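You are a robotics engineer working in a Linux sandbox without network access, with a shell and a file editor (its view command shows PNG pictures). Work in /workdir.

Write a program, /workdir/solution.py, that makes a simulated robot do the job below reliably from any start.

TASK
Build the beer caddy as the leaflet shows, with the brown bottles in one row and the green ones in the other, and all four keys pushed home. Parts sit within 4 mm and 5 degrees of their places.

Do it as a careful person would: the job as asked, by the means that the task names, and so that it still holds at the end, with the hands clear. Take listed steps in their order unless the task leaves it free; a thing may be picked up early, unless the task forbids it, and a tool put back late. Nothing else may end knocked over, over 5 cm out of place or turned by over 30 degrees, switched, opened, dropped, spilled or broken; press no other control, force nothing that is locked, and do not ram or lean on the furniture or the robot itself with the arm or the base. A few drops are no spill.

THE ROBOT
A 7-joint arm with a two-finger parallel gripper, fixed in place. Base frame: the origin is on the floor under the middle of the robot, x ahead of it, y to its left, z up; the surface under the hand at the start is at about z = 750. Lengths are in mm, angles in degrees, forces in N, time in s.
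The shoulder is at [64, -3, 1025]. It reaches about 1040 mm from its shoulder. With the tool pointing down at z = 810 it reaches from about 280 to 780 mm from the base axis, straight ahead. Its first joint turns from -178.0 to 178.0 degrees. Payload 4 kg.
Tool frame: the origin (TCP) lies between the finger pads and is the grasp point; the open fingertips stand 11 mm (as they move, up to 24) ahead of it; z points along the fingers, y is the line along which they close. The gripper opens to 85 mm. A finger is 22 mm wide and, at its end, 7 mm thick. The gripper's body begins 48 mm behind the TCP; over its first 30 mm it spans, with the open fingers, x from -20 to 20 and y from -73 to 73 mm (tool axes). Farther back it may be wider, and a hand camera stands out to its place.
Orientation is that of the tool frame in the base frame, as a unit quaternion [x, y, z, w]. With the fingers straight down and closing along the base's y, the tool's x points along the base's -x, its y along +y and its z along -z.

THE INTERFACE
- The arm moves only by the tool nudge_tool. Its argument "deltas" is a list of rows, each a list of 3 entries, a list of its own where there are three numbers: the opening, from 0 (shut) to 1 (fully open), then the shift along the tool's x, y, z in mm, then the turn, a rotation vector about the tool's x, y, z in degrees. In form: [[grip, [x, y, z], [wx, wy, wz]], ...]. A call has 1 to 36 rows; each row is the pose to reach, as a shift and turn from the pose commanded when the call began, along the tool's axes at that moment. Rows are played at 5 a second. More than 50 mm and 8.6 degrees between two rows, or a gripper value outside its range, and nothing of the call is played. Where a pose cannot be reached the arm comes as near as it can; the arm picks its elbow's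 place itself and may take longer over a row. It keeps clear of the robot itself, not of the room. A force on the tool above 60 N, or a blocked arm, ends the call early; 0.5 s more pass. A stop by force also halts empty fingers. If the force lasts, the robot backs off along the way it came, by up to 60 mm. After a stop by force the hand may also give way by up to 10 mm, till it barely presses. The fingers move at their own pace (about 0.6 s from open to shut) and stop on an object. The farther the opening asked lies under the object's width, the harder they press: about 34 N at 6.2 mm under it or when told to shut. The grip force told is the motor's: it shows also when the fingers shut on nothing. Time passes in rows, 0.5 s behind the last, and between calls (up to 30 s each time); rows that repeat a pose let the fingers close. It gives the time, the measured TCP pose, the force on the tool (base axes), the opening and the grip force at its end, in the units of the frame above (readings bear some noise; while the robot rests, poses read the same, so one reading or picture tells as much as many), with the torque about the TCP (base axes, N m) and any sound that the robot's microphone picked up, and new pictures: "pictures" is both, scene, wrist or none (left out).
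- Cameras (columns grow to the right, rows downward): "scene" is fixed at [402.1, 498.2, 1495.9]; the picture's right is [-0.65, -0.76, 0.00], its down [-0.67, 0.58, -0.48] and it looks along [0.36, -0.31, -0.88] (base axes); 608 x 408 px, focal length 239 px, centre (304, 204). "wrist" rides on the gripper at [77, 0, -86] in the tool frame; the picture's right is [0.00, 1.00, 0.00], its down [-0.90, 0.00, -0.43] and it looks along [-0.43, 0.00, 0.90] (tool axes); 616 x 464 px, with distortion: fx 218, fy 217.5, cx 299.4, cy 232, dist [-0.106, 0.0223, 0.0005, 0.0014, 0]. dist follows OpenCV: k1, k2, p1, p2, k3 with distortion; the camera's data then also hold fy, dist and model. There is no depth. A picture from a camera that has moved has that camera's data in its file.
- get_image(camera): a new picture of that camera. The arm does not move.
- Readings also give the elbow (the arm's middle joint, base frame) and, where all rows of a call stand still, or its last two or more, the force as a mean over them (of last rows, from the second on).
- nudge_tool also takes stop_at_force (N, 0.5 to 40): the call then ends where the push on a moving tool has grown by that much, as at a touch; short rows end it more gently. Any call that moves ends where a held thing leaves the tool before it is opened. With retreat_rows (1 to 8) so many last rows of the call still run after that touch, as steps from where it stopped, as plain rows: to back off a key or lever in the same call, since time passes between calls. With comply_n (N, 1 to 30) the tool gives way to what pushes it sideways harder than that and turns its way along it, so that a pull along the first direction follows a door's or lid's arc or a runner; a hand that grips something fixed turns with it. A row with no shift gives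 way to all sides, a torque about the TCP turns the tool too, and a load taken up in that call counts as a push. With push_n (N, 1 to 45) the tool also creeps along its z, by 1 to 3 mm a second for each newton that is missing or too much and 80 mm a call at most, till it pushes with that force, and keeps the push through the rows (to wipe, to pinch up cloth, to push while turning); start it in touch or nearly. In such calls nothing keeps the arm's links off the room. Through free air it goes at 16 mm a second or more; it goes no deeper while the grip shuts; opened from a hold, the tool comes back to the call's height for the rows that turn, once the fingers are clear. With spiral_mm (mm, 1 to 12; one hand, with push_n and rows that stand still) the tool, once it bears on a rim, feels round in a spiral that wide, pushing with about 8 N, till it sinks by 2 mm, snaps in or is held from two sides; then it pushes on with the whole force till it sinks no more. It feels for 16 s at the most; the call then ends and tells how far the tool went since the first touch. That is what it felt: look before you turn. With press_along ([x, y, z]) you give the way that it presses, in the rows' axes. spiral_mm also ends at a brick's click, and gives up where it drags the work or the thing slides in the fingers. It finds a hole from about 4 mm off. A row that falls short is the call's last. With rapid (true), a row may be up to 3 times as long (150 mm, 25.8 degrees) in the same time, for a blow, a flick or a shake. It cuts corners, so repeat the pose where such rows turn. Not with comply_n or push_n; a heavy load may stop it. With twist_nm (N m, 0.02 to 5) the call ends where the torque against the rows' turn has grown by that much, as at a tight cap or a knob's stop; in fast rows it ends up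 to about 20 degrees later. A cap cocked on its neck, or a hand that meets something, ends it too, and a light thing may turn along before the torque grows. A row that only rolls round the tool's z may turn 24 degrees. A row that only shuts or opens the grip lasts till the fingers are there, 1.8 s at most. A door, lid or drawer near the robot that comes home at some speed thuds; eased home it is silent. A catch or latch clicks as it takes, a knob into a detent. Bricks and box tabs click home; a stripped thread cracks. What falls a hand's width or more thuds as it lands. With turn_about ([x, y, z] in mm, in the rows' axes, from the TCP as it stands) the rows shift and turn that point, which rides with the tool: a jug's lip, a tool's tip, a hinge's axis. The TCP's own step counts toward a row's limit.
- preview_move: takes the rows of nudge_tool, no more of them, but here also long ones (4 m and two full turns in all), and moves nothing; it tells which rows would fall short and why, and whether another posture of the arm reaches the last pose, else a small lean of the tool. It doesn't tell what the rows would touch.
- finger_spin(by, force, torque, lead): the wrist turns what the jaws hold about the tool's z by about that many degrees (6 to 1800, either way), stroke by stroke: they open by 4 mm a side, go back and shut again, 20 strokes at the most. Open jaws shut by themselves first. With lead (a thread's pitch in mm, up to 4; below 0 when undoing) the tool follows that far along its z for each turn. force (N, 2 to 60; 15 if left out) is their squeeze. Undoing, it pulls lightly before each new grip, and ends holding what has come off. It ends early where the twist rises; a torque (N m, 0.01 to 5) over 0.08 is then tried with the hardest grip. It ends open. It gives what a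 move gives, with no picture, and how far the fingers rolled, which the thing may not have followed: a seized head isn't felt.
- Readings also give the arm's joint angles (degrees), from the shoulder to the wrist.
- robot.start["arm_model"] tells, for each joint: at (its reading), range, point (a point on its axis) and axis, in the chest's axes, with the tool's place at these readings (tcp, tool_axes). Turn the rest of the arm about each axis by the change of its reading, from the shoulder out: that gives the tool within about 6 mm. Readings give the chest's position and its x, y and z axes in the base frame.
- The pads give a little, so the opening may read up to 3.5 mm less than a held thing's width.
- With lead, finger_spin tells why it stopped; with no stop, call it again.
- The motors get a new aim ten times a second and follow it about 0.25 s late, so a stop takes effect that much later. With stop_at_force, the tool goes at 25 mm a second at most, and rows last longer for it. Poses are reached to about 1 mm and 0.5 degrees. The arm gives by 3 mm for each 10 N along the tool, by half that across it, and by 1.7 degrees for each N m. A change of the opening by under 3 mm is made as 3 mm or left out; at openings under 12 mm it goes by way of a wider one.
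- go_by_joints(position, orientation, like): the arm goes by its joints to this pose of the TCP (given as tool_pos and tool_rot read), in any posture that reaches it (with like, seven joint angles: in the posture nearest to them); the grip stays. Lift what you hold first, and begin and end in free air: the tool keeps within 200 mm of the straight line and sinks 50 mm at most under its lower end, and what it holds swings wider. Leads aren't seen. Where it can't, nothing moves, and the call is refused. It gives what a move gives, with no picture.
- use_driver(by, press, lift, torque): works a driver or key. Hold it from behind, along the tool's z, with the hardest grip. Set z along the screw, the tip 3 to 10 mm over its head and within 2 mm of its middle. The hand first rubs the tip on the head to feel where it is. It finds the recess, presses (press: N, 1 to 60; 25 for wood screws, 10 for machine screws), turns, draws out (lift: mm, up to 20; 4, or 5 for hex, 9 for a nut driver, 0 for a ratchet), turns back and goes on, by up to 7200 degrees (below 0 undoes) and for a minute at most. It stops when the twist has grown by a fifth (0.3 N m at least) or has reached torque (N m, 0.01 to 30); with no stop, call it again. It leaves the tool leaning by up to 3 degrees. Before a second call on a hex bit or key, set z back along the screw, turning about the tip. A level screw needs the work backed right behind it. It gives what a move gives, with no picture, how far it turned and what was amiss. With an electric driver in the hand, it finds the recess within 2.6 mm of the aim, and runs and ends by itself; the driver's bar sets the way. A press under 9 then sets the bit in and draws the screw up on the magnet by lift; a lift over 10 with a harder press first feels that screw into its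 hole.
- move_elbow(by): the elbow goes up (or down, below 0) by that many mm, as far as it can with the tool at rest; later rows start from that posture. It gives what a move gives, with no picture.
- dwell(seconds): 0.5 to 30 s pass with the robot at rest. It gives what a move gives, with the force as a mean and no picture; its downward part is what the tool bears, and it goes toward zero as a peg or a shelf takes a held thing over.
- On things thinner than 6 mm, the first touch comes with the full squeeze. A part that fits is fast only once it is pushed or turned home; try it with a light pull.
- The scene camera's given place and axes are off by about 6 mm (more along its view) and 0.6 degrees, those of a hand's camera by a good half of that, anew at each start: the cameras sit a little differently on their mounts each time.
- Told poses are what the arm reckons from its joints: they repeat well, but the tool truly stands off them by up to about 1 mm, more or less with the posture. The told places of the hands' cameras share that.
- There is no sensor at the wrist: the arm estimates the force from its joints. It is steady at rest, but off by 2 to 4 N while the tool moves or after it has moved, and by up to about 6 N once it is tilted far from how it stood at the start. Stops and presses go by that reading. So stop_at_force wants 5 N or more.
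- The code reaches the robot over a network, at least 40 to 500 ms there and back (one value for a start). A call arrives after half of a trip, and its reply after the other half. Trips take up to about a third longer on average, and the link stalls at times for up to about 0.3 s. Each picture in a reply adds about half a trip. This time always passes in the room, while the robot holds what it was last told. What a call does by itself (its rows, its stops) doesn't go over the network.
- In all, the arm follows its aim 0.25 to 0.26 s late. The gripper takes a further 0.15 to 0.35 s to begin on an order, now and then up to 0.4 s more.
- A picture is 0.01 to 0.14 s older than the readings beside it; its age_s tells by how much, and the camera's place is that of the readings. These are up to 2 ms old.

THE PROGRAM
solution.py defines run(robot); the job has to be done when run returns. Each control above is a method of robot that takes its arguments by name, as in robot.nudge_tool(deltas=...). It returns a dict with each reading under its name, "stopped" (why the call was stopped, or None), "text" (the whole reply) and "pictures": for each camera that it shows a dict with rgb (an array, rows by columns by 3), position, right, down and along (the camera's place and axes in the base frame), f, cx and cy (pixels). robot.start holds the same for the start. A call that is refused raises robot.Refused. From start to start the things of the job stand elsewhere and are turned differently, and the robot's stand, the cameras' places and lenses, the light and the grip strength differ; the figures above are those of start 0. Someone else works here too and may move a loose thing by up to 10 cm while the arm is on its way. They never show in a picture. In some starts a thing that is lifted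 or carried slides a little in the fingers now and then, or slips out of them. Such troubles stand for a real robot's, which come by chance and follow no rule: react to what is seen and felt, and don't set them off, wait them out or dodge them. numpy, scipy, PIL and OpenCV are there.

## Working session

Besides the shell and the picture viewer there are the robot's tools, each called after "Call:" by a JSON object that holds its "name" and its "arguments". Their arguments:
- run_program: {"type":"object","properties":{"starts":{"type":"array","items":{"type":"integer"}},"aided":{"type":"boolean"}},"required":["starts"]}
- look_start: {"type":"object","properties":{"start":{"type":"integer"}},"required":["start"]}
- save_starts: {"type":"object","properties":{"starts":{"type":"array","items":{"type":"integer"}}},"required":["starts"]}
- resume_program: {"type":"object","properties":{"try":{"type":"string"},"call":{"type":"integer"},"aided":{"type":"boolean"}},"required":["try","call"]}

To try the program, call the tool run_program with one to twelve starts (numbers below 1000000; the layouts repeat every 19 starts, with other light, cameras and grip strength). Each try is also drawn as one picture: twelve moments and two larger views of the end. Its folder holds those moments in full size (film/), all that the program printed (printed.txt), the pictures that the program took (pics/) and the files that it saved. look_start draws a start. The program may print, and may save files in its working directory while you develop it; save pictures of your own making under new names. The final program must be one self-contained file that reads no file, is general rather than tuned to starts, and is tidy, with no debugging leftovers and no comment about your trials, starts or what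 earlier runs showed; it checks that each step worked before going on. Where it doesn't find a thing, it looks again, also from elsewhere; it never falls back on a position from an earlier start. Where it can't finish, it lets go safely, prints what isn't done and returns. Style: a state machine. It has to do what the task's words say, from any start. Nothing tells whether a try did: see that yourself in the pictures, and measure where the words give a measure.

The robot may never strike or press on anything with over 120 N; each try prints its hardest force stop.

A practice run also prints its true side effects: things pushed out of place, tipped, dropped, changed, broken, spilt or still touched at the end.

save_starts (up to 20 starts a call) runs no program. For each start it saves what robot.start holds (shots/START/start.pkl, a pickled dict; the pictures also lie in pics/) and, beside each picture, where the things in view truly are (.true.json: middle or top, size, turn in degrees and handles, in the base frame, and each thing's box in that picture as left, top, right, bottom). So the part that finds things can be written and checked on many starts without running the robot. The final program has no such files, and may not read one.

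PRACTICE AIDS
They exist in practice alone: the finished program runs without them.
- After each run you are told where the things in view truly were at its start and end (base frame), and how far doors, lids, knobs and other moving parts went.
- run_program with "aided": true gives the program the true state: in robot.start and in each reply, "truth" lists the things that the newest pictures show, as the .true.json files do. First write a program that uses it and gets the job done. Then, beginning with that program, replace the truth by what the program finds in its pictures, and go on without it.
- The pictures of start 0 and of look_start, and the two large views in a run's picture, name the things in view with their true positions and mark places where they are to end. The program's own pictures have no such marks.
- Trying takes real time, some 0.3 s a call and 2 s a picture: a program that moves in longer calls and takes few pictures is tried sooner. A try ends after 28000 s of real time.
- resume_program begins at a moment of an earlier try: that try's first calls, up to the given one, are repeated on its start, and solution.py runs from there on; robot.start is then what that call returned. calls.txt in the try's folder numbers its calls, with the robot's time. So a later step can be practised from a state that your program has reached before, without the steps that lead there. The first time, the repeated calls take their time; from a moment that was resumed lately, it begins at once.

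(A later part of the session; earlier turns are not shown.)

```bash
cd /workdir && cat src/g_plan.py
```

```text
# ---------------------------------------------------------------- planning

STANDOFF = 50.0
LIFT = 45.0
FAR = 30.0
EYE = (77.0, 0.0, -86.0)


class Space:
    """The table and a list of bodies, to keep things clear of."""

    def __init__(self, bodies):
        self.bodies = [(shape, inv(T)) for shape, T in bodies]
        corners = [carry(T, shape.corners) for shape, T in bodies]
        self.low = np.array([c.min(0) for c in corners]).reshape(-1, 3)
        self.high = np.array([c.max(0) for c in corners]).reshape(-1, 3)

    def clearance(self, points, enough=FAR, table=True):
        """The least distance of the points from anything, up to `enough`."""
        low, high = points.min(0), points.max(0)
        least = min(enough, low[2] - TABLE) if table else enough
        for index in np.flatnonzero(np.all((self.low < high + least) & (self.high > low - least), 1)):
            shape, back = self.bodies[index]
            local = carry(back, points)
            near = np.all((local > shape.low - least) & (local < shape.high + least), 1)
            if near.any():
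                least = min(least, shape.distance(local[near]).min())
            if least < 0:
                break
        return least

    def hand_clearance(self, poses, opening, enough=FAR, least=0.0):
        """The hand's and the forearm's clearance along some poses; the search ends once it is under `least`."""
        for T in poses:
            enough = self.clearance(carry(T, hand_points(opening)), enough)
            if enough >= least and T[2, 3] - HAND_LENGTH * T[2, 2] < TABLE + 380:
                forearm = np.linspace(T[:3, 3] - HAND_LENGTH * T[:3, 2], posture(T)[2], 8)[:6]
                enough = self.clearance(forearm, enough + 75) - 75
            if enough < least:
                break
        return enough


class Step:
    """A part's way to where it is let go: in the caddy's frame if that is a seat, else in the base frame.

    The robot takes a look at way[-3], and the last leg is straight. `entries` are the distances from the way's end
    at which the part has to slip into something. A joined way begins where the part is.
    """

    def __init__(self, kind, title, way, entries=(), seat=None, grasps=None, joined=False):
        self.grasps, self.joined = grasps or kind.grasps, joined
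        self.kind, self.title, self.way, self.entries, self.seat = kind, title, way, entries, seat
        self.along = (way[-1] - way[-2])[:3, 3] / norm((way[-1] - way[-2])[:3, 3])

    def placed(self, caddy, sway=0.0):
        return self.way if self.seat is None else [caddy @ swayed(self.seat, sway) @ inv(self.seat) @ T for T in self.way]


def rest_step(kind, pose):
    return Step(kind, "set down the " + kind.name, [raised(pose, dz) for dz in (45, 18, 6, 0)])


def return_step(kind, pose):
    """Takes a part back to where it came from, which may be a slot."""
    return Step(kind, "put back the " + kind.name, [raised(pose, dz) for dz in (60, 34, 28, 0)], [22, 14])


def leaflet_jobs():
    """The jobs in the leaflet's order. Each is a list of alternative steps, of which one has to be done."""
    def seated(kind, title, way, entries, *more):
        return Step(kind, title, way, entries, way[-1], *more)

    def end(spin):
        way = [turn(z=spin) @ flat(x, 0, z, 90) for x, z in ((158, 62), (150, 12), (147, 0), (102, 0))]
        return [seated(end_kind, "end", way, [40])]

    def key(title, spin, z):
        seat = turn(z=spin) @ shift(115.4, 0, z - 22)
        return [seated(key_kind, title, [seat @ shift(x, 0, z) for x, z in ((22, 55), (3, 30), (0, 25), (0, 0))], [22])]

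    def side(sign):
        way = [shift(0, sign * y, z) for y, z in ((90, 150), (67.5, 124), (67.5, 119), (67.5, 35))]
        return [seated(side_kind, "side", way, [80, 40])]

    def short(x):
        """It leans away from the end and is let go a little early, which keeps the knuckles off the end."""
        leaning = shift(x, 0, 78) @ turn(y=-2.4 * np.sign(x)) @ shift(z=-78)
        way = [flat(0.3 * x, 0, z, 90) for z in (215, 135)] + [leaning @ flat(0, 0, z, 90) for z in (124, 119, 36)]
        return [Step(short_kind, "short divider", way, [79, 20], flat(x, 0, 26, 90))]

    def bottle(kind, x, y):
        way = [shift(0.5 * x, 1.3 * y, z) for z in (240, 135)] + [shift(x, y, z) for z in (124, 119, 26)]
        return [seated(kind, kind.name, way, [89, 60])]

    def handle(title, stations, entry, *more):
        """It goes half way in, till it lies balanced in the first end, and is then taken anew between the ends."""
        return [seated(handle_kind, title, [turn(z=spin) @ shift(x, 0, 238.1) for x in stations], [entry], *more)
                for spin in (0, 180)]

    long_way = [flat(0, 0, 285, 20), flat(0, 0, 50, 20), shift(z=36), shift(z=30), shift(z=21)]
    return ([end(0), end(180), key("floor key", 0, 26), key("floor key", 180, 26), side(1), side(-1),
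             [seated(long_kind, "long divider", long_way, [5])], short(32.2), short(-32.2)]
            + [bottle(kind, x, y) for kind, y in zip(BOTTLES, (33, -33)) for x in (65.6, -65.6, 0)]
            + [handle("handle into one end", (280, 254, 248, 102), 142, BEHIND_MIDDLE),
               handle("handle into the other end", (102, 50, 44, 0), 40, NEAR_TIP, True),
               key("handle key", 0, 254), key("handle key", 180, 254)])


def strain(poses, room, clearance, wanted):
    """What speaks against working at these tool poses."""
    lean = np.degrees(np.arccos(-poses[0][2, 2]))
    return (lean / 40) ** 2 + 3 * ramp(room, 35, 0) ** 2 + 4 * ramp(clearance, wanted, 1) ** 2


def nearest_first(pose, grasp, spins, roll):
    """The symmetries under which the arm reaches a part, those with the most upright and relaxed hand first. With
    each come a bound on its cost, and the cost of rolling the last joint there from `roll`, if that is given."""
    offers = []
    for spin in spins:
        T = pose @ spin @ grasp.hold
        room = reach_room([T]) if T[2, 2] < 0.05 else -1
        if room > 2:
            rolling = 0.0 if roll is None else ((posture(T)[1] - roll) / 110) ** 2
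            offers.append((strain([T], room, FAR, 9) + rolling, rolling, spin))
    return sorted(offers, key=lambda offer: offer[0])


def best_hold(kind, way, grasp, space, spins, tight=None, roll=None):
    """The best (cost, symmetry) for holding a part by a grasp along a way, and for the open hand at the way's end."""
    best = np.inf, None
    tight = tight or (1.5 if kind in (key_kind, short_kind) else 2.5)
    if grasp in BY_THE_NECK and tilt_of(way[-1]) > 30:
        return best
    for bound, rolling, spin in nearest_first(way[-1], grasp, spins, roll):
        if bound >= best[0]:
            break
        held = [T @ spin @ grasp.hold for T in reversed(way)]
        away = [held[0] @ shift(z=-back) for back in np.linspace(0, STANDOFF, 5)]
        clearance = space.hand_clearance(away[:1], grasp.opening, 9, tight)
        room = reach_room(away[:0:-1] + held) if clearance >= tight else -1
        if room > 2:
            clearance = space.hand_clearance(away[1:], grasp.opening, clearance, tight)
            clearance = space.hand_clearance(held, grasp.width, clearance, tight)
            cost = strain(held, room, clearance, 3 * tight) + rolling
            if clearance >= tight and cost < best[0]:
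                best = cost, spin
    return best


def lift_way(pose):
    """A loose part's way up from where it is, last pose first."""
    return [raised(pose, dz) for dz in (LIFT, 30, 15, 0)]


class Holds:
    """The grasps that work along a way, found as they are asked for. allowed(grasp, symmetry) rules some out."""

    def __init__(self, kind, way, space, allowed):
        self.kind, self.way, self.space, self.allowed, self.known = kind, way, space, allowed, {}

    def best(self, grasp, roll=None):
        spins = [spin for spin in self.kind.symmetries if self.allowed(grasp, spin)]
        return best_hold(self.kind, self.way, grasp, self.space, spins, roll=roll)

    def __call__(self, grasp):
        if grasp not in self.known:
            self.known[grasp] = self.best(grasp)
        return self.known[grasp]


def shared_grasp(places, bound=np.inf):
    """The cheapest (cost, grasp) that works at all of some places, given as Holds."""
    best = bound, None
    for grasp in sorted(places[0].kind.grasps, key=lambda g: g.cost):
        cost = grasp.cost
        if cost >= best[0]:
            break
        for holds in sorted(places, key=lambda holds: grasp not in holds.known):
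            cost += holds(grasp)[0] if cost < best[0] else 0
        if cost < best[0]:
            best = cost, grasp
    return best


def step_holds(step, caddy, space):
    """A key goes in by a firm grasp, with the camera on the outer side, where it sees the hole."""
    def allowed(grasp, spin):
        if step.seat is not None and step.kind is key_kind:
            return not grasp.rough and carry(spin @ grasp.hold, EYE)[0] > 30
        return grasp in step.grasps and (spin is step.kind.symmetries[0] or not step.joined)

    return Holds(step.kind, chain(step.placed(caddy), 16), space, allowed)


def on_bare_table(world, points):
    return world.table.distance(points).max() < -9


WORK_ZONE = Shape([box((-178, 178), (-92, 92), (0, 270)), box((-295, 295), (-72, 72), (80, 270))])

TURNING_ROOM = Shape([np.vstack([circle(150, 0), circle(150, 30)])])


def within(zone, pose, things, margin=0.0):
    """The things that reach into a shape, or come that near to it."""
    space = Space([(zone, pose)])
    return [t for t in things if space.clearance(carry(t.pose, t.shape.surface), margin + 1, False) < margin]


def choose_site(world, jobs):
    """A place for the caddy at which the awkward steps can be done, with few things in the way."""
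    movable = [t for t in world.loose() if t.kind in BOTTLES + (key_kind,)]
    bodies = world.bodies([world.floor] + movable)
    space, offers = Space(bodies), []
    plan = box(np.linspace(-165, 165, 34), np.linspace(-92, 92, 19), [12])
    middle = (carry(world.rack, (0, 66, 0))[1] + carry(world.tray, (0, -80, 0))[1]) / 2
    for x, y, yaw in box(range(370, 621, 25), middle + np.arange(-60, 61, 15), range(0, 180, 10)):
        site = flat(x, y, TABLE, yaw)
        across = abs(wrap(yaw - bearing((x, y)) - 90, 180))
        clearance = space.clearance(carry(site, plan), 30, False) if across < 65 else 0
        if clearance > 5 and on_bare_table(world, carry(site, plan)):
            offers.append((2 * ramp(clearance, 30, 5) ** 2 + (across / 40) ** 2 + ((x - 490) / 120) ** 2
                           + 2 * len(within(WORK_ZONE, site, movable)), site))
    best, tried = (np.inf, None), 0
    for cost, site in sorted(offers, key=lambda offer: offer[0]):
        for index in (2, 3, 0, 1, 15, 17, 18):
            if cost < best[0]:
                built = [(FLOOR, site)] + [(job[0].kind.shape, site @ job[0].seat) for job in jobs[:index] if job is not jobs[15]]
                there = Space((bodies if index < 15 else world.fixtures()) + built)
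                cost += min(shared_grasp([step_holds(step, site, there)])[0] for step in jobs[index])
        best = min(best, (cost, site), key=lambda offer: offer[0])
        tried += best[1] is not None
        if tried > 20:
            break
    return best[1]


def floor_slides(world):
    """Steps that take the floor to the site just over the table, as it may tip in the fingers. Returns those with
    the fewest small things in their way, and the things in the way of the first."""
    floor, offers = world.floor, []
    small = [t for t in world.loose() if t.kind in BOTTLES + (key_kind,)]
    space = Space(world.bodies([floor] + small))
    for site in (world.site @ spin for spin in floor_kind.symmetries):
        for x, y, share in [(0, 0, 0.5)] + [*box((0, -35, 35), (0, -20, 20), (0, 1))]:
            middle = shift(x, y) @ blend(floor.pose, site, [share])[0]
            turns = [shift(*(middle - T)[:3, 3]) @ T for T in (floor.pose, site)] * bool(share != 0.5)
            way = [raised(T, 5) for T in chain([floor.pose, *turns, site], 15)]
            swept = carry_all(np.array(way), FLOOR.surface[::3])
            gaps = [space.clearance(points, 9, False) for points in swept]
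            if min(gaps) >= min(gaps[0], gaps[-1], 6) - 1 and on_bare_table(world, np.array(way)[:, :3, 3]):
                touched = [t for t in small if Space([(t.shape, t.pose)]).clearance(swept.reshape(-1, 3), 9, False) < 8]
                step = Step(floor_kind, "slide the floor", [floor.pose] + way + [raised(site, 4.9), site], joined=True)
                offers.append((len(touched), len(way) - min(gaps), step, touched))
    offers.sort(key=lambda offer: offer[:2])
    return [step for count, _, step, _ in offers[:4] if count == offers[0][0]], offers[0][3] if offers else []


class Transfer:
    """One move of a part. At both ends the tool's pose is the part's pose, times a symmetry, times the grasp.

    `home` is where the part came from, `origin` its seat there if it had one, and `exit` the first shift that frees it.
    """

    def __init__(self, thing, step, grasp, source, target):
        self.thing, self.step, self.grasp = thing, step, grasp
        self.put = target(grasp)[1]
        roll = posture(target.way[-1] @ self.put @ grasp.hold)[1]
        self.take = inv(thing.pose) @ source.way[-1] @ source.best(grasp, roll)[1]
        self.home, self.origin, self.exit = None, thing.seat, LIFT * UP * (not step.joined)
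        self.attempts = self.retakes = 0


def free_spots(world, thing, count=14):
    """Roomy places on the bare table, outside the work zone."""
    space = Space(world.bodies([thing]) + [(WORK_ZONE, world.site)] + [(TURNING_ROOM, world.site)] * world.astray())
    radius = 25 + thing.shape.radius / 2
    offers, ring = [], np.vstack([circle(r, z) for r in (0, radius) for z in (5, thing.shape.high[2] / 2)])
    for spot in box(range(280, 781, 25), range(-650, 651, 25), [TABLE]):
        if 330 < norm(spot[:2]) < 770 and on_bare_table(world, spot + ring):
            clearance = space.clearance(spot + ring, 100, False)
            if clearance > 0:
                offers.append((abs(norm(spot[:2]) - 540) / 150 + norm(spot - thing.middle) / 600 - clearance / 40, spot))
    spots = []
    for _, spot in sorted(offers, key=lambda offer: offer[0]):
        if len(spots) < count and all(norm(spot - other) > 65 for other in spots):
            spots.append(spot)
    return spots


def rest_steps(thing, spot):
    """Steps that stand or lay a part down at a spot."""
    kind, steps = thing.kind, []
    rests = [(np.eye(4), 1 if kind in BOTTLES else 180)]
    if tilt_of(thing.pose) > 45 or kind is key_kind:
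        rests += [(turn(y=90), 360)] * (kind in BOTTLES or kind is key_kind)
        rests += [(turn(x=90), 360)] * (kind not in BOTTLES and bool(abs(thing.pose[2, 1]) > 0.5))
    for rest, period in rests:
        corners = carry(rest, kind.shape.corners)
        centred = shift(*-carry(rest, kind.shape.centre)[:2], -corners[:, 2].min()) @ rest
        steps += [rest_step(kind, flat(*spot, bearing(spot) + yaw) @ centred) for yaw in range(0, period, 45)]
    return steps


def squared(thing):
    """The nearest pose in which a leaning part would rest on a face."""
    axis = np.abs(thing.pose[2, :3]).argmax()
    up = thing.pose[:3, axis] * np.sign(thing.pose[2, axis])
    about = np.cross(up, UP)
    pivot = shift(*thing.middle)
    return pivot @ turn(*about / max(norm(about), 1e-9) * np.degrees(np.arccos(min(up[2], 1)))) @ inv(pivot) @ thing.pose


def plan_transfer(world, things, steps, shunned=(), roughly=False):
    """The best move of one of the things along one of the steps; else a move to a stopover on the way there.

    `shunned` lists (thing, grasp) that are not to be tried again. As a last resort, a leaning part is taken roughly,
    as if it rested on a face.
    """
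    def first_move(source, goals, stopovers, depth, bound):
        best = bound, None
        for tried, group in enumerate(stopovers if depth else [goals]):
            for step, target in group:
                cost, grasp = shared_grasp([source, target], best[0])
                if grasp and depth:
                    cost += first_move(target, goals, [group], depth - 1, best[0] - cost)[0]
                if cost < best[0] - 1e-6:
                    best = cost, (step, grasp, source, target)
            if best[1] and tried > 3:
                break
        return best

    def options(thing):
        space, pose = Space(world.bodies([thing])), squared(thing) if roughly else thing.pose

        def targets(ways):
            return [(step, step_holds(step, world.floor.pose, space)) for step in ways
                    if step.seat is not None or space.clearance(carry(step.way[-1], thing.shape.surface), 9, False) > 3]

        def allowed(grasp, spin):
            return (thing, grasp) not in shunned and grasp.rough >= roughly and (
                spin is thing.kind.symmetries[0] or not steps[0].joined)

        source = Holds(thing.kind, lift_way(pose), space, allowed)
        return source, targets(steps), functools.cache(lambda: [targets(rest_steps(thing, spot))
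                                                                for spot in free_spots(world, thing)])

    known, best = {thing: options(thing) for thing in things}, (np.inf, None)
    for depth in range(1 if steps[0].joined else 3):
        for thing, (source, goals, stopovers) in known.items():
            cost, move = first_move(source, goals, stopovers() if depth else [], depth, best[0])
            if move:
                best = cost, Transfer(thing, *move)
        if best[1]:
            return best[1]
    return None if roughly else plan_transfer(world, things, steps, shunned, True)


def viewpoint(world, arm, thing, earlier, distances, pitches=(0, 25)):
    """A tool pose that shows a thing well, from another side than the earlier views."""
    space, others = Space(world.bodies()), world.bodies([thing])
    points = carry(thing.pose, thing.shape.surface[::len(thing.shape.surface) // 25])
    offers = []
    for heading, distance, pitch in itertools.product(range(0, 360, 30), distances, pitches):
        T = hand_pose(thing.middle, heading, pitch) @ shift(*-carry(arm.camera.place, distance * np.array([0, -0.2, 0.98])))
        if reach_room([T]) > 8 and space.hand_clearance([T], FULL_OPENING, FAR, FAR) >= FAR:
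            eye = carry(T, arm.camera.place[:3, 3])
            hidden = np.any([shape.hides(carry(inv(P), eye), carry(inv(P), points)) for shape, P in others], 0).mean()
            sight = (eye - thing.middle) / distance
            apart = min([1.0] + [norm(sight - (v.eye - thing.middle) / norm(v.eye - thing.middle)) for v in earlier])
            offers.append((6 * hidden + distance / 100 + abs(posture(T)[1] - arm.roll) / 120 - 4 * apart, T))
    return min(offers, key=lambda offer: offer[0])[1] if offers else None


def via_poses(ends, count, steady):
    """Poses for a roadmap: above and behind its ends, and scattered over the way between them. Steady ones hardly
    lean otherwise than the ends do, so that a load hangs still."""
    chance = np.random.default_rng(int(100 * np.abs(ends[0]).sum()) + count)
    for T in ends:
        yield from (raised(T, dz) for dz in (30, 65, 105, 145, 185, 230, 280))
        yield from (T @ shift(z=-back) for back in (30, 70))
    for _ in range(count):
        T, other = ends[::chance.choice((1, -1))]
        point = T[:3, 3] + chance.choice((0, 0, 1)) * chance.uniform() * (other[:3, 3] - T[:3, 3])
        wild = chance.uniform()
        point[:2] *= 1 + chance.uniform() * (470 / norm(point[:2]) - 1)
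        point += wild * chance.normal(0, 40, 3) + chance.uniform(20, 330) * UP
        heading = wild ** 2 * chance.normal(0, 90)
        toward = turn(z=heading) @ other if steady else hand_pose(point, bearing(T[:3, 1]) - 90 + heading)
        outward = np.cross(point, UP) / norm(point[:2]) * wild * chance.uniform(0, 14 if steady else 35)
        via = turn(*outward) @ blend(T, toward, [np.clip(chance.uniform(-steady, 2), 0, 1)])[0]
        via[:3, 3] = point
        yield via


def roadmap_route(start, roll, goal, clearance, lowest, margin, count, steady):
    """Searches a roadmap of about `count` poses for rows that keep a margin, or what there is of it near the ends.
    High ways are preferred."""
    def wanted(T):
        return min([margin] + [gap - 1.5 + 0.15 * norm(T[:2, 3] - end[:2, 3]) for end, gap in gaps])

    def clear(T):
        return clearance(T, wanted(T), wanted(T)) >= wanted(T)

    @functools.cache
    def stretch(i, j):
        for winding in (0, 1, -1):
            if reach_room([nodes[i]] + leg(nodes[i], nodes[j], 40, winding), rolls[i]) >= 0:
                poses = leg(nodes[i], nodes[j], 0.7 * margin, winding, margin / 5)
                if not all(map(clear, poses[2::4] + poses[0::4] + poses[1::2])):
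                    return None
                pace = 16 + 24 * ramp(min(map(wanted, poses)), 5, 20)
                return leg(nodes[i], nodes[j], pace, winding, 2 + pace / 7) + [nodes[j]]
        return None

    gaps = [(T, clearance(T, FAR, -np.inf)) for T in (start, goal)]
    nodes = [start, goal] + [T for T in via_poses((start, goal), count, steady) if reach_room([T]) > 4 and clear(T)]
    rolls = [roll] + [posture(T)[1] for T in nodes[1:]]
    places = np.array([np.r_[T[:2, 3], 1.5 * angle, T[2, 3], 150 * T[:3, 2]] for T, angle in zip(nodes, rolls)])
    heights = np.array([lowest(T) for T in nodes])
    risk = 6 * ramp(np.minimum(heights[:, None], heights), TABLE + 295, TABLE + 50)
    lengths = 40 + norm(places[:, None] - places) + risk * np.maximum(norm(places[:, None, :3] - places[:, :3]) - 60, 0)
    for _ in range(4 * count):
        before, path = csgraph.dijkstra(lengths, indices=0, return_predecessors=True)[1], [1]
        while path[0] > 0:
            path.insert(0, int(before[path[0]]))
        if path[0] < 0:
            break
        blocked = next((pair for pair in zip(path, path[1:]) if stretch(*pair) is None), None)
        if blocked is None:
            return [T for pair in zip(path, path[1:]) for T in stretch(*pair)]
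        lengths[blocked] = 0
    return None


def route(start, roll, goal, space, opening, load=None):
    """Rows from one tool pose to another that keep the hand, and the points of its load, clear of everything.
    They come in two stages: a brisk one, and the last one down among the things."""
    def clearance(T, enough, least):
        enough = space.hand_clearance([T], opening, enough, least)
        return enough if load is None or enough < least else space.clearance(carry(T, load), enough)

    def lowest(T):
        return carry(T, hand_points(opening) if load is None else load)[:, 2].min()

    bulky = load is not None and np.ptp(load, axis=0).max() > 100
    efforts = [(40, 50, True), (22, 60, True), (14, 120, True)] if bulky else [(22, 60, False)]
    for effort in efforts + [(14, 120, False), (7, 200, False)]:
        rows = roadmap_route(start, roll, goal, clearance, lowest, *effort)
        if rows:
            heights = np.array([lowest(T) for T in [start] + rows])
            last_high = np.flatnonzero(heights > min(TABLE + (290 if bulky else 215), heights.max() - 10))[-1]
            return rows[:last_high], rows[last_high:]
    return None
```

```bash
cd /workdir && cat src/f_arm.py; cat t39.py hl.py; cat mk.sh mkd.sh rs.sh d.sh t.sh
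```

```text
# ---------------------------------------------------------------- the arm

SHOULDER = np.array([60.0, 0.0, 1025.0])
UPPER_ARM, FOREARM, HAND_LENGTH = 420.8, 314.3, 309.5
ROLL_LIMIT = 168.0
FULL_OPENING = 85.0


def joint_angles(T):
    """The joint angles of the elbow-up arm at a tool pose, and the room that it has to its reach (about degrees)."""
    wrist = T[:3, 3] - HAND_LENGTH * T[:3, 2] - SHOULDER
    reach = min((norm(wrist) - 242) / 2, (722 - norm(wrist)) / 2, (norm(wrist[:2]) - 150) / 2)
    span = np.clip(norm(wrist), 242, 722)
    bend = np.arccos((span ** 2 - UPPER_ARM ** 2 - FOREARM ** 2) / (2 * UPPER_ARM * FOREARM))
    lean = np.arccos(wrist[2] / norm(wrist)) - np.arcsin(FOREARM * np.sin(bend) / span)
    R = (turn(z=bearing(wrist)) @ turn(y=np.degrees(lean + bend)))[:3, :3].T @ T[:3, :3] * (-1, -1, 1)
    return np.degrees([np.arctan2(wrist[1], wrist[0]), lean, 0.0, bend, -np.arctan2(R[1, 2], R[0, 2]),
                       np.arccos(np.clip(R[2, 2], -1, 1)), -np.arctan2(R[2, 1], -R[2, 0])]), reach


def posture(T):
    """For the elbow-up arm at a tool pose: room to its limits (about degrees), the last joint's angle, the elbow."""
    (swing, lean, _, _, twist, nod, roll), reach = joint_angles(T)
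    swing, lean = np.radians([swing, lean])
    elbow = SHOULDER + UPPER_ARM * np.array([np.sin(lean) * np.cos(swing), np.sin(lean) * np.sin(swing), np.cos(lean)])
    return min(reach, 140 - abs(twist), nod - 10, 114 - nod), roll, elbow


def reach_room(poses, roll=None):
    """The least room to the arm's limits along some poses. Given the last joint's angle now, the first pose is the
    present one, and the way is only asked not to lead farther beyond a limit than that is."""
    least, allowance = 99.0, None
    for T in poses:
        room, angle, _ = posture(T)
        start = roll is not None and allowance is None
        roll = angle if roll is None else roll + wrap(angle - roll)
        rooms = np.array([room, ROLL_LIMIT - abs(roll)])
        if allowance is None:
            allowance = np.maximum(0.0, 6.0 - rooms) * start
        least = min(least, np.min(rooms + allowance))
        if least < 0:
            break
    return least


def blend(A, B, fractions, winding=0):
    """Poses between A and B. The turn about the upright takes `winding` extra rounds."""
    change = Rotation.from_matrix(B[:3, :3] @ A[:3, :3].T).as_quat()
    roll = wrap(2 * np.degrees(np.arctan2(change[2], change[3]))) + 360 * winding
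    rest = unscrew(inv(turn(z=roll) @ A) @ B)[3:]
    poses = []
    for f in fractions:
        T = turn(z=roll * f) @ A @ turn(*rest * f)
        T[:3, 3] = A[:3, 3] + f * (B[:3, 3] - A[:3, 3])
        poses.append(T)
    return poses


def leg(A, B, step=40.0, winding=0, degrees=8.0):
    """Evenly spaced poses from A (left out) to B, no farther apart than a row may be."""
    probe = blend(A, B, (0.0, 0.01), winding)
    angle = 100 * norm(unscrew(inv(probe[0]) @ probe[1])[3:])
    count = max(1, int(np.ceil(max(norm(B[:3, 3] - A[:3, 3]) / step, angle / degrees) - 1e-6)))
    return blend(A, B, np.arange(1, count + 1) / count, winding)


def chain(poses, step):
    return poses[:1] + [T for A, B in zip(poses, poses[1:]) for T in leg(A, B, step)]


class Arm:
    """Moves the tool to poses in the base frame, and keeps the newest readings.

    Rows count from the commanded pose, which the robot doesn't tell; `aim` is a running estimate of it.
    """

    def __init__(self, robot):
        self.robot, self.camera = robot, Camera()
        self.opening = FULL_OPENING
        self.read(robot.start)
        self.forget_aim()
        self.camera.place = inv(self.pose) @ self.view().told

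    def read(self, reply):
        self.reply = reply
        self.pose = shift(*reply["tool_pos"])
        self.pose[:3, :3] = Rotation.from_quat(reply["tool_rot"]).as_matrix()
        self.force = np.array(reply["ft_force"], float)
        self.width = float(reply["gripper_width"])
        self.roll = float(reply["joint angles"][-1])

    def forget_aim(self):
        self.aim, self.doubt = self.pose.copy(), np.array([3.0, 0.4]) ** 2

    def learn_aim(self):
        """Draws the estimate toward the measured pose; for a tool that touches nothing."""
        gain = self.doubt / (self.doubt + np.array([0.4, 0.08]) ** 2)
        self.aim = self.aim @ screw(np.repeat(gain, 3) * unscrew(inv(self.aim) @ self.pose))
        self.doubt = (1 - gain) * self.doubt + np.array([0.15, 0.02]) ** 2

    def play(self, poses, opening=None, free=False, **options):
        """Plays the poses as rows. Returns False if the arm was stopped or fell short."""
        if opening is not None:
            self.opening = float(np.clip(opening, 0, FULL_OPENING))
        for first in range(0, len(poses), 36):
            batch = poses[first:first + 36]
            rows = [unscrew(inv(self.aim) @ T) for T in batch]
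            self.read(self.robot.nudge_tool(
                deltas=[[self.opening / FULL_OPENING, row[:3].tolist(), row[3:].tolist()] for row in rows],
                pictures="none", **options))
            self.fell_short = "out of reach" in self.reply["text"]
            if self.reply["stopped"] or self.fell_short:
                self.forget_aim()
                return False
            self.doubt[0] += self.doubt[1] * np.radians(norm(rows[-1][:3])) ** 2
            self.aim = batch[-1].copy()
        if free:
            self.learn_aim()
        return True

    def move(self, *goals, step=40.0, **options):
        return self.play(chain([self.aim, *goals], step)[1:] + [goals[-1]], **options)

    def lift_elbow(self):
        """The elbow sinks sideways as the hand rolls; this brings it back up."""
        sag = posture(self.pose)[2][2] - self.reply["elbow"][2]
        if sag > 35:
            self.read(self.robot.move_elbow(by=float(sag)))
            self.doubt += np.array([0.7, 0.1]) ** 2
            self.learn_aim()

    def twisted(self):
        """Whether the upper arm is bent back over the first joint, or the wrist is flipped; both limit the reach."""
        angles = self.reply["joint angles"]
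        return abs(wrap(angles[0] - joint_angles(self.pose)[0][0])) > 75 or angles[5] < 0

    def untwist(self, height):
        goal = hand_pose((*self.aim[:2, 3] * 480 / norm(self.aim[:2, 3]), height), bearing(self.aim[:3, 3]) - 90)
        self.read(self.robot.go_by_joints(position=goal[:3, 3].tolist(), like=joint_angles(goal)[0].tolist(),
                                          orientation=Rotation.from_matrix(goal[:3, :3]).as_quat().tolist()))
        self.forget_aim()

    def give(self, force):
        """How far the arm gives way to a force."""
        along = self.pose[:3, 2]
        return 0.15 * (force + along * (along @ force))

    def grip(self, opening):
        self.play([self.aim], opening)
        self.doubt[0] += 1.0

    def view(self):
        return View(self.robot.get_image(camera="wrist")["pictures"]["wrist"], self.camera, self.pose.copy(), self.width)
# replays hold sequences: t39.py [extra code file] [kinds]
exec(open('/workdir/hl.py').read())
import multiprocessing as mp
np.set_printoptions(precision=1,suppress=True)
cv2.setNumThreads(1)
for a in sys.argv[1:]:
    if a.endswith('.py'): exec(open(a).read())
names=[a for a in sys.argv[1:] if a.isupper()] or ['KEY','SIDE','SHORT','LONG','END','HANDLE','BOTTLE']
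def one(q):
    shape=globals()[q['name']]; kind=KINDS[shape]; held=q['held']; v=hview(q['view'])
    s=Sighting(v,shape,held,named(q['others'])); out=[]
    for l in q['later'][:3]:
        if norm(l['centre']-carry(q['held'],shape.centre))>30 or abs(l['tilt']-tilt_of(l['view']['tool']@q['held']))>40: break
        w=hview(l['view']); f=None
        if len(s.points)>=15:
            f=fit_slide(w,s,kind,held,q['width'])
            if f.change is not None: held=f.change@held; s.move(f.change)
        e=w.tool[:3,:3]@(l['centre']-carry(held,shape.centre)); e0=w.tool[:3,:3]@(l['centre']-carry(q['held'],shape.centre))
        flat_=lambda e:(norm(e[:2]-w.tool[:2,1]*(e@w.tool[:3,1])),e[2])
        out.append((*flat_(e),l['tilt']-tilt_of(w.tool@held),*flat_(e0),l['tilt']-tilt_of(w.tool@q['held']),f is not None and f.change is not None,f.share if f else 0,len(s.points)))
    return out
qs=[q for q in HS if q['name'] in names]
t=time.time()
with mp.Pool(2) as p: R=p.map(one,qs,4)
bad=lambda a,b,c:a>2.6 or abs(b)>4 or abs(c)>2.8
for n in names:
    rs=[(q,r) for q,r in zip(qs,R) if q['name']==n and r]
    B=[(q,r) for q,r in rs if bad(*r[-1][:3])]
    print(n,len(rs),'bad',len(B),'bad if ignored',sum(bad(*r[-1][3:6]) for q,r in rs),'flagged',sum(any(x[6] for x in r) for q,r in rs),'rms',np.sqrt(np.mean(np.array([r[-1][:3] for q,r in rs])**2,0)).round(2).tolist(),'low share',sum(r[-1][7]<.35 for q,r in rs))
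    if 'v' in sys.argv:
      for q,r in B: print('   ',q['tag'],np.array(r[-1][:3]),'true',np.array(r[-1][3:6]),[int(x[6]) for x in r],'sh %.2f n %d'%r[-1][7:])
print('%.0f s'%(time.time()-t))
exec(open('/workdir/holds.py').read())
HS=pickle.load(open('/workdir/hs.pkl','rb'))
def hview(d):
    cam=Camera(); cam.mount,cam.gains=d['mount'],d['gains']; v=loadview(d['file'],cam,d['opening']); v.tool=d['tool']; return v
def named(l): return [(globals()[n],T) for n,T in l]
def is_still(q,l):
    shape=globals()[q['name']]
    return norm(l['centre']-carry(q['held'],shape.centre))<1.6 and abs(l['tilt']-tilt_of(l['view']['tool']@q['held']))<1.2
#!/bin/bash
# mk.sh [extra files] -> solution.py
cd /workdir; cat src/*.py "$@" > solution.py; python3 -m pyflakes solution.py 2>/dev/null; python3 -c "import ast;ast.parse(open('solution.py').read())"; wc -l solution.py
#!/bin/bash
# mkd.sh [STOP job] [resume pickle] -> dev solution.py
cd /workdir; ./mk.sh dbg.py
[ -n "$1" ] && echo "STOP = $1" >> solution.py
[ -n "$2" ] && echo "RESUME = '$(base64 -w0 $2)'" >> solution.py
true
#!/bin/bash
# rs.sh RUN[.start] CALL_STATE STOP : build for resume
cd /workdir; r=${1/./_start}; [[ $1 == *.* ]] || r="$1_*"; ./mkd.sh ${3:-None} $(ls runs/$r/st/$2*.pkl | head -1)
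#!/bin/bash
# d.sh RUN [fromcall] [tocall] [v]: compact view of detail.txt
python3 - "$@" <<'P'
import sys,glob,re
f=glob.glob('/workdir/runs/%s/detail.txt'%(sys.argv[1].replace('.','_start') if '.' in sys.argv[1] else sys.argv[1]+'_*'))[0]; a=[x for x in sys.argv[2:] if x.isdigit()]
lo=int(a[0]) if a else 0; hi=int(a[1]) if len(a)>1 else 10**9; v='v' in sys.argv; n=0; pend=''
for l in open(f):
    m=re.match(r'\s+#(\d+)|[A-Z_]+  call (\d+)',l)
    if m: n=int(m.group(1) or m.group(2))
    if not lo<=n<=hi: continue
    l=re.sub(r' +',' ',l.rstrip()).replace('[ ','[').replace(' ]',']'); l=re.sub(r' \(\d\.\ds\)','',l)
    if l.startswith(' #') and 'STOP' not in l:
        if not v: continue
        if 'q' not in sys.argv: l=l.split(' q [')[0]
    m=re.match(r'([A-Z_]+) call (\d+) t (\d+) real (\d+) job (\d+)',l)
    if m: pend+=('%s@%s(j%s) '%(m.group(1),m.group(2),m.group(5)) if m.group(1)=='PLAN' else '%s@%s '%(m.group(1).lower(),m.group(2))); continue
    print((pend+l)[:260]); pend=''
print(pend)
P
#!/bin/bash
# t.sh RUN : only the troubles of each start of a run
cd /workdir; for d in $(ls -d runs/$1_* | sort -V); do s=${d##*start}; echo "== $1.$s $(tail -1 $d/printed.txt | cut -c1-200)"; ./d.sh $1.$s 2>/dev/null | awk '/PLAN@/{match($0,/PLAN@[0-9]+\(j[0-9]+\)/); j=substr($0,RSTART,RLENGTH); p=$0; sub(/.*plan /,"",p); shown=0} /TROUBLE|UNEXPECTED|STOP|Traceback/{if(!shown){print j, substr(p,1,75); shown=1}; print "     " substr($0,1,150)}' | head -${2:-25} ; done
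```

```bash
cd /workdir && cat sq.py hs.py holds.py mkhs.py | head -120; ls runs | tr '\n' ' '; df -h /workdir | tail -1; nproc; free -g
```

```text
# sq.py TAG[:n,n] ... : sighting view and later views with the sighting's points (unmoved)
exec(open('/workdir/hl.py').read())
opt=dict(a.split('=') for a in sys.argv[1:] if '=' in a); ims=[]
for a in [a for a in sys.argv[1:] if '=' not in a]:
    tag,_,ns=a.partition(':'); q=[q for q in HS if q['tag']==tag][0]; shape=globals()[q['name']]
    v=hview(q['view']); s=Sighting(v,shape,q['held'],named(q['others'])); P=v.pixels(carry(v.tool,s.points)); pad=int(opt.get('pad',25))
    lo=np.clip(P.min(0)-pad,0,(600,450)); hi=np.clip(P.max(0)+pad,16,(616,464))
    for d in [q['view']]+[q['later'][int(n)]['view'] for n in (ns or '0').split(',')]:
        w=hview(d); ims.append(overlay(w,[(s,w.tool)],s=int(opt.get('s',3)),crop=(*lo,*hi)))
tile(ims,int(opt.get('c',6)))
# hold sequences: picks with their later views and the true in-hand centre
exec(open('/workdir/holds.py').read())
def sequences(pattern):
    for run in sorted(glob.glob('/workdir/runs/'+pattern)):
        if not os.path.exists(run+'/log.pkl'): continue
        L=pickle.load(open(run+'/log.pkl','rb')); txt=open(run+'/detail.txt').read(); seq=None
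        def truth(i,name):
            m=re.search(r'\[%d\] %s pic[^\n|]*?T-est \[(.*?)\] yaw \S+ tilt (\d+)/(\S+)'%(i,name),txt)
            if not m: return None
            n,P=L[i]['things'][0]; return carry(P,globals()[n].centre)+P[:3,:3]@np.array(m.group(1).split(),float),float(m.group(2))
        for i,r in enumerate(L):
            if 'told' not in r: break
            if r['name']=='sight':
                if seq: yield seq
                n,P=r['things'][0]; tool=r['views'][0][1]
                t0=truth(i-1,'refit') if L[i-1]['name']=='refit' else None
                seq=dict(tag='%s.%s[%d]'%(run.split('/')[-1][:3],run.split('start')[-1],i),run=run,name=n,rec=r,held=inv(tool)@P,t0=t0,later=[])
            elif r['name'] in('slide','hold') and seq and r['things'][0][0]==seq['name']:
                if seq['later'] and seq['later'][-1]['rec']['views'][0][0]==r['views'][0][0]:
                    seq['later'][-1]['hold']=r; continue
                t=truth(i,r['name'])
                seq['later'].append(dict(i=i,rec=r,truth=t))
                if 'width' in r: seq['width']=r['width']
        if seq: yield seq
import sys; _a=sys.argv; sys.argv=['x','017.1']; exec(open('show.py').read().split("if __name__")[0]); sys.argv=_a
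import re,time
KINDS={k.shape:k for k in (floor_kind,end_kind,side_kind,long_kind,short_kind,handle_kind,key_kind,brown_kind)}
def records(pattern,name='hold'):
    for run in sorted(glob.glob('/workdir/runs/'+pattern)):
        if not os.path.exists(run+'/log.pkl'): continue
        L=pickle.load(open(run+'/log.pkl','rb')); txt=open(run+'/detail.txt').read()
        for i,r in enumerate(L):
            if r['name']!=name or 'told' not in r: continue
            m=re.search(r'\[%d\] %s pic.*?T-est \[(.*?)\] yaw \S+ tilt (\d+)/(\S+)'%(i,name),txt)
            if not m: continue
            th=[(globals()[n],T) for n,T in r['things']]
            x=re.search(r'\[%d\] hold pic \d+ xzp \[(.*?)\]'%i,txt); r['xzp']=np.array(x.group(1).split(),float) if x else None
            yield '%s.%s[%d]'%(run.split('/')[-1][:3],run.split('start')[-1],i),r['things'][0][0],r,run,th,np.array(m.group(1).split(),float),float(m.group(2))
# builds hs.pkl: hold sequences with cropped raw data for fast tests
exec(open('hs.py').read())
out=[]
for q in [s for p in sys.argv[1:] for s in sequences(p)]:
    shape=globals()[q['name']]; c0=carry(q['held'],shape.centre)
    ok=[l for l in q['later'] if l['truth']]
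    if not ok or 'width' not in q: continue
    def ref(r):
        v=logview(r,0,q['run']); return dict(file=v.file,tool=v.tool,opening=v.opening,mount=r['mount'],gains=r['gains'])
    later=[]
    for l in ok[:9]:
        tool=l['rec']['views'][0][1]
        later.append(dict(i=l['i'],view=ref(l['rec']),centre=carry(inv(tool),l['truth'][0]),tilt=l['truth'][1],others=l['hold']['things'][1:] if 'hold' in l else []))
    out.append(dict(tag=q['tag'],name=q['name'],held=q['held'],width=q['width'],view=ref(q['rec']),others=q['rec']['things'][1:],later=later))
pickle.dump(out,open('hs.pkl','wb')); print(len(out),sum(len(q['later']) for q in out))
002_start0 003_start0 004_start0 005_start0 006_start0 007_start1 007_start2 007_start3 007_start4 007_start5 007_start6 007_start7 007_start8 007_start9 008_start0 008_start10 008_start11 008_start12 008_start13 008_start14 008_start15 008_start16 008_start17 008_start18 009_start5 010_start5 011_start5 012_start5 013_start5 014_start5 015_start5 016_start0 016_start1 016_start2 016_start3 017_start0 017_start1 017_start2 017_start3 018_start1 018_start2 018_start4 018_start6 019_start19 019_start20 019_start21 019_start22 019_start23 019_start24 019_start25 019_start26 019_start27 019_start28 019_start29 019_start30 021_start25 022_start25 023_start25 024_start21 025_start19 025_start21 025_start22 025_start24 025_start25 025_start26 025_start27 025_start30 025_start31 025_start32 025_start33 025_start34 026_start19 026_start20 026_start21 026_start22 026_start23 026_start26 026_start28 026_start29 026_start30 026_start31 026_start33 026_start35 /dev/vda        252G  5.9G   76G   8% /
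2
               total        used        free      shared  buff/cache   available
Mem:               3           0           3           0           0           3
Swap:              0           0           0
```

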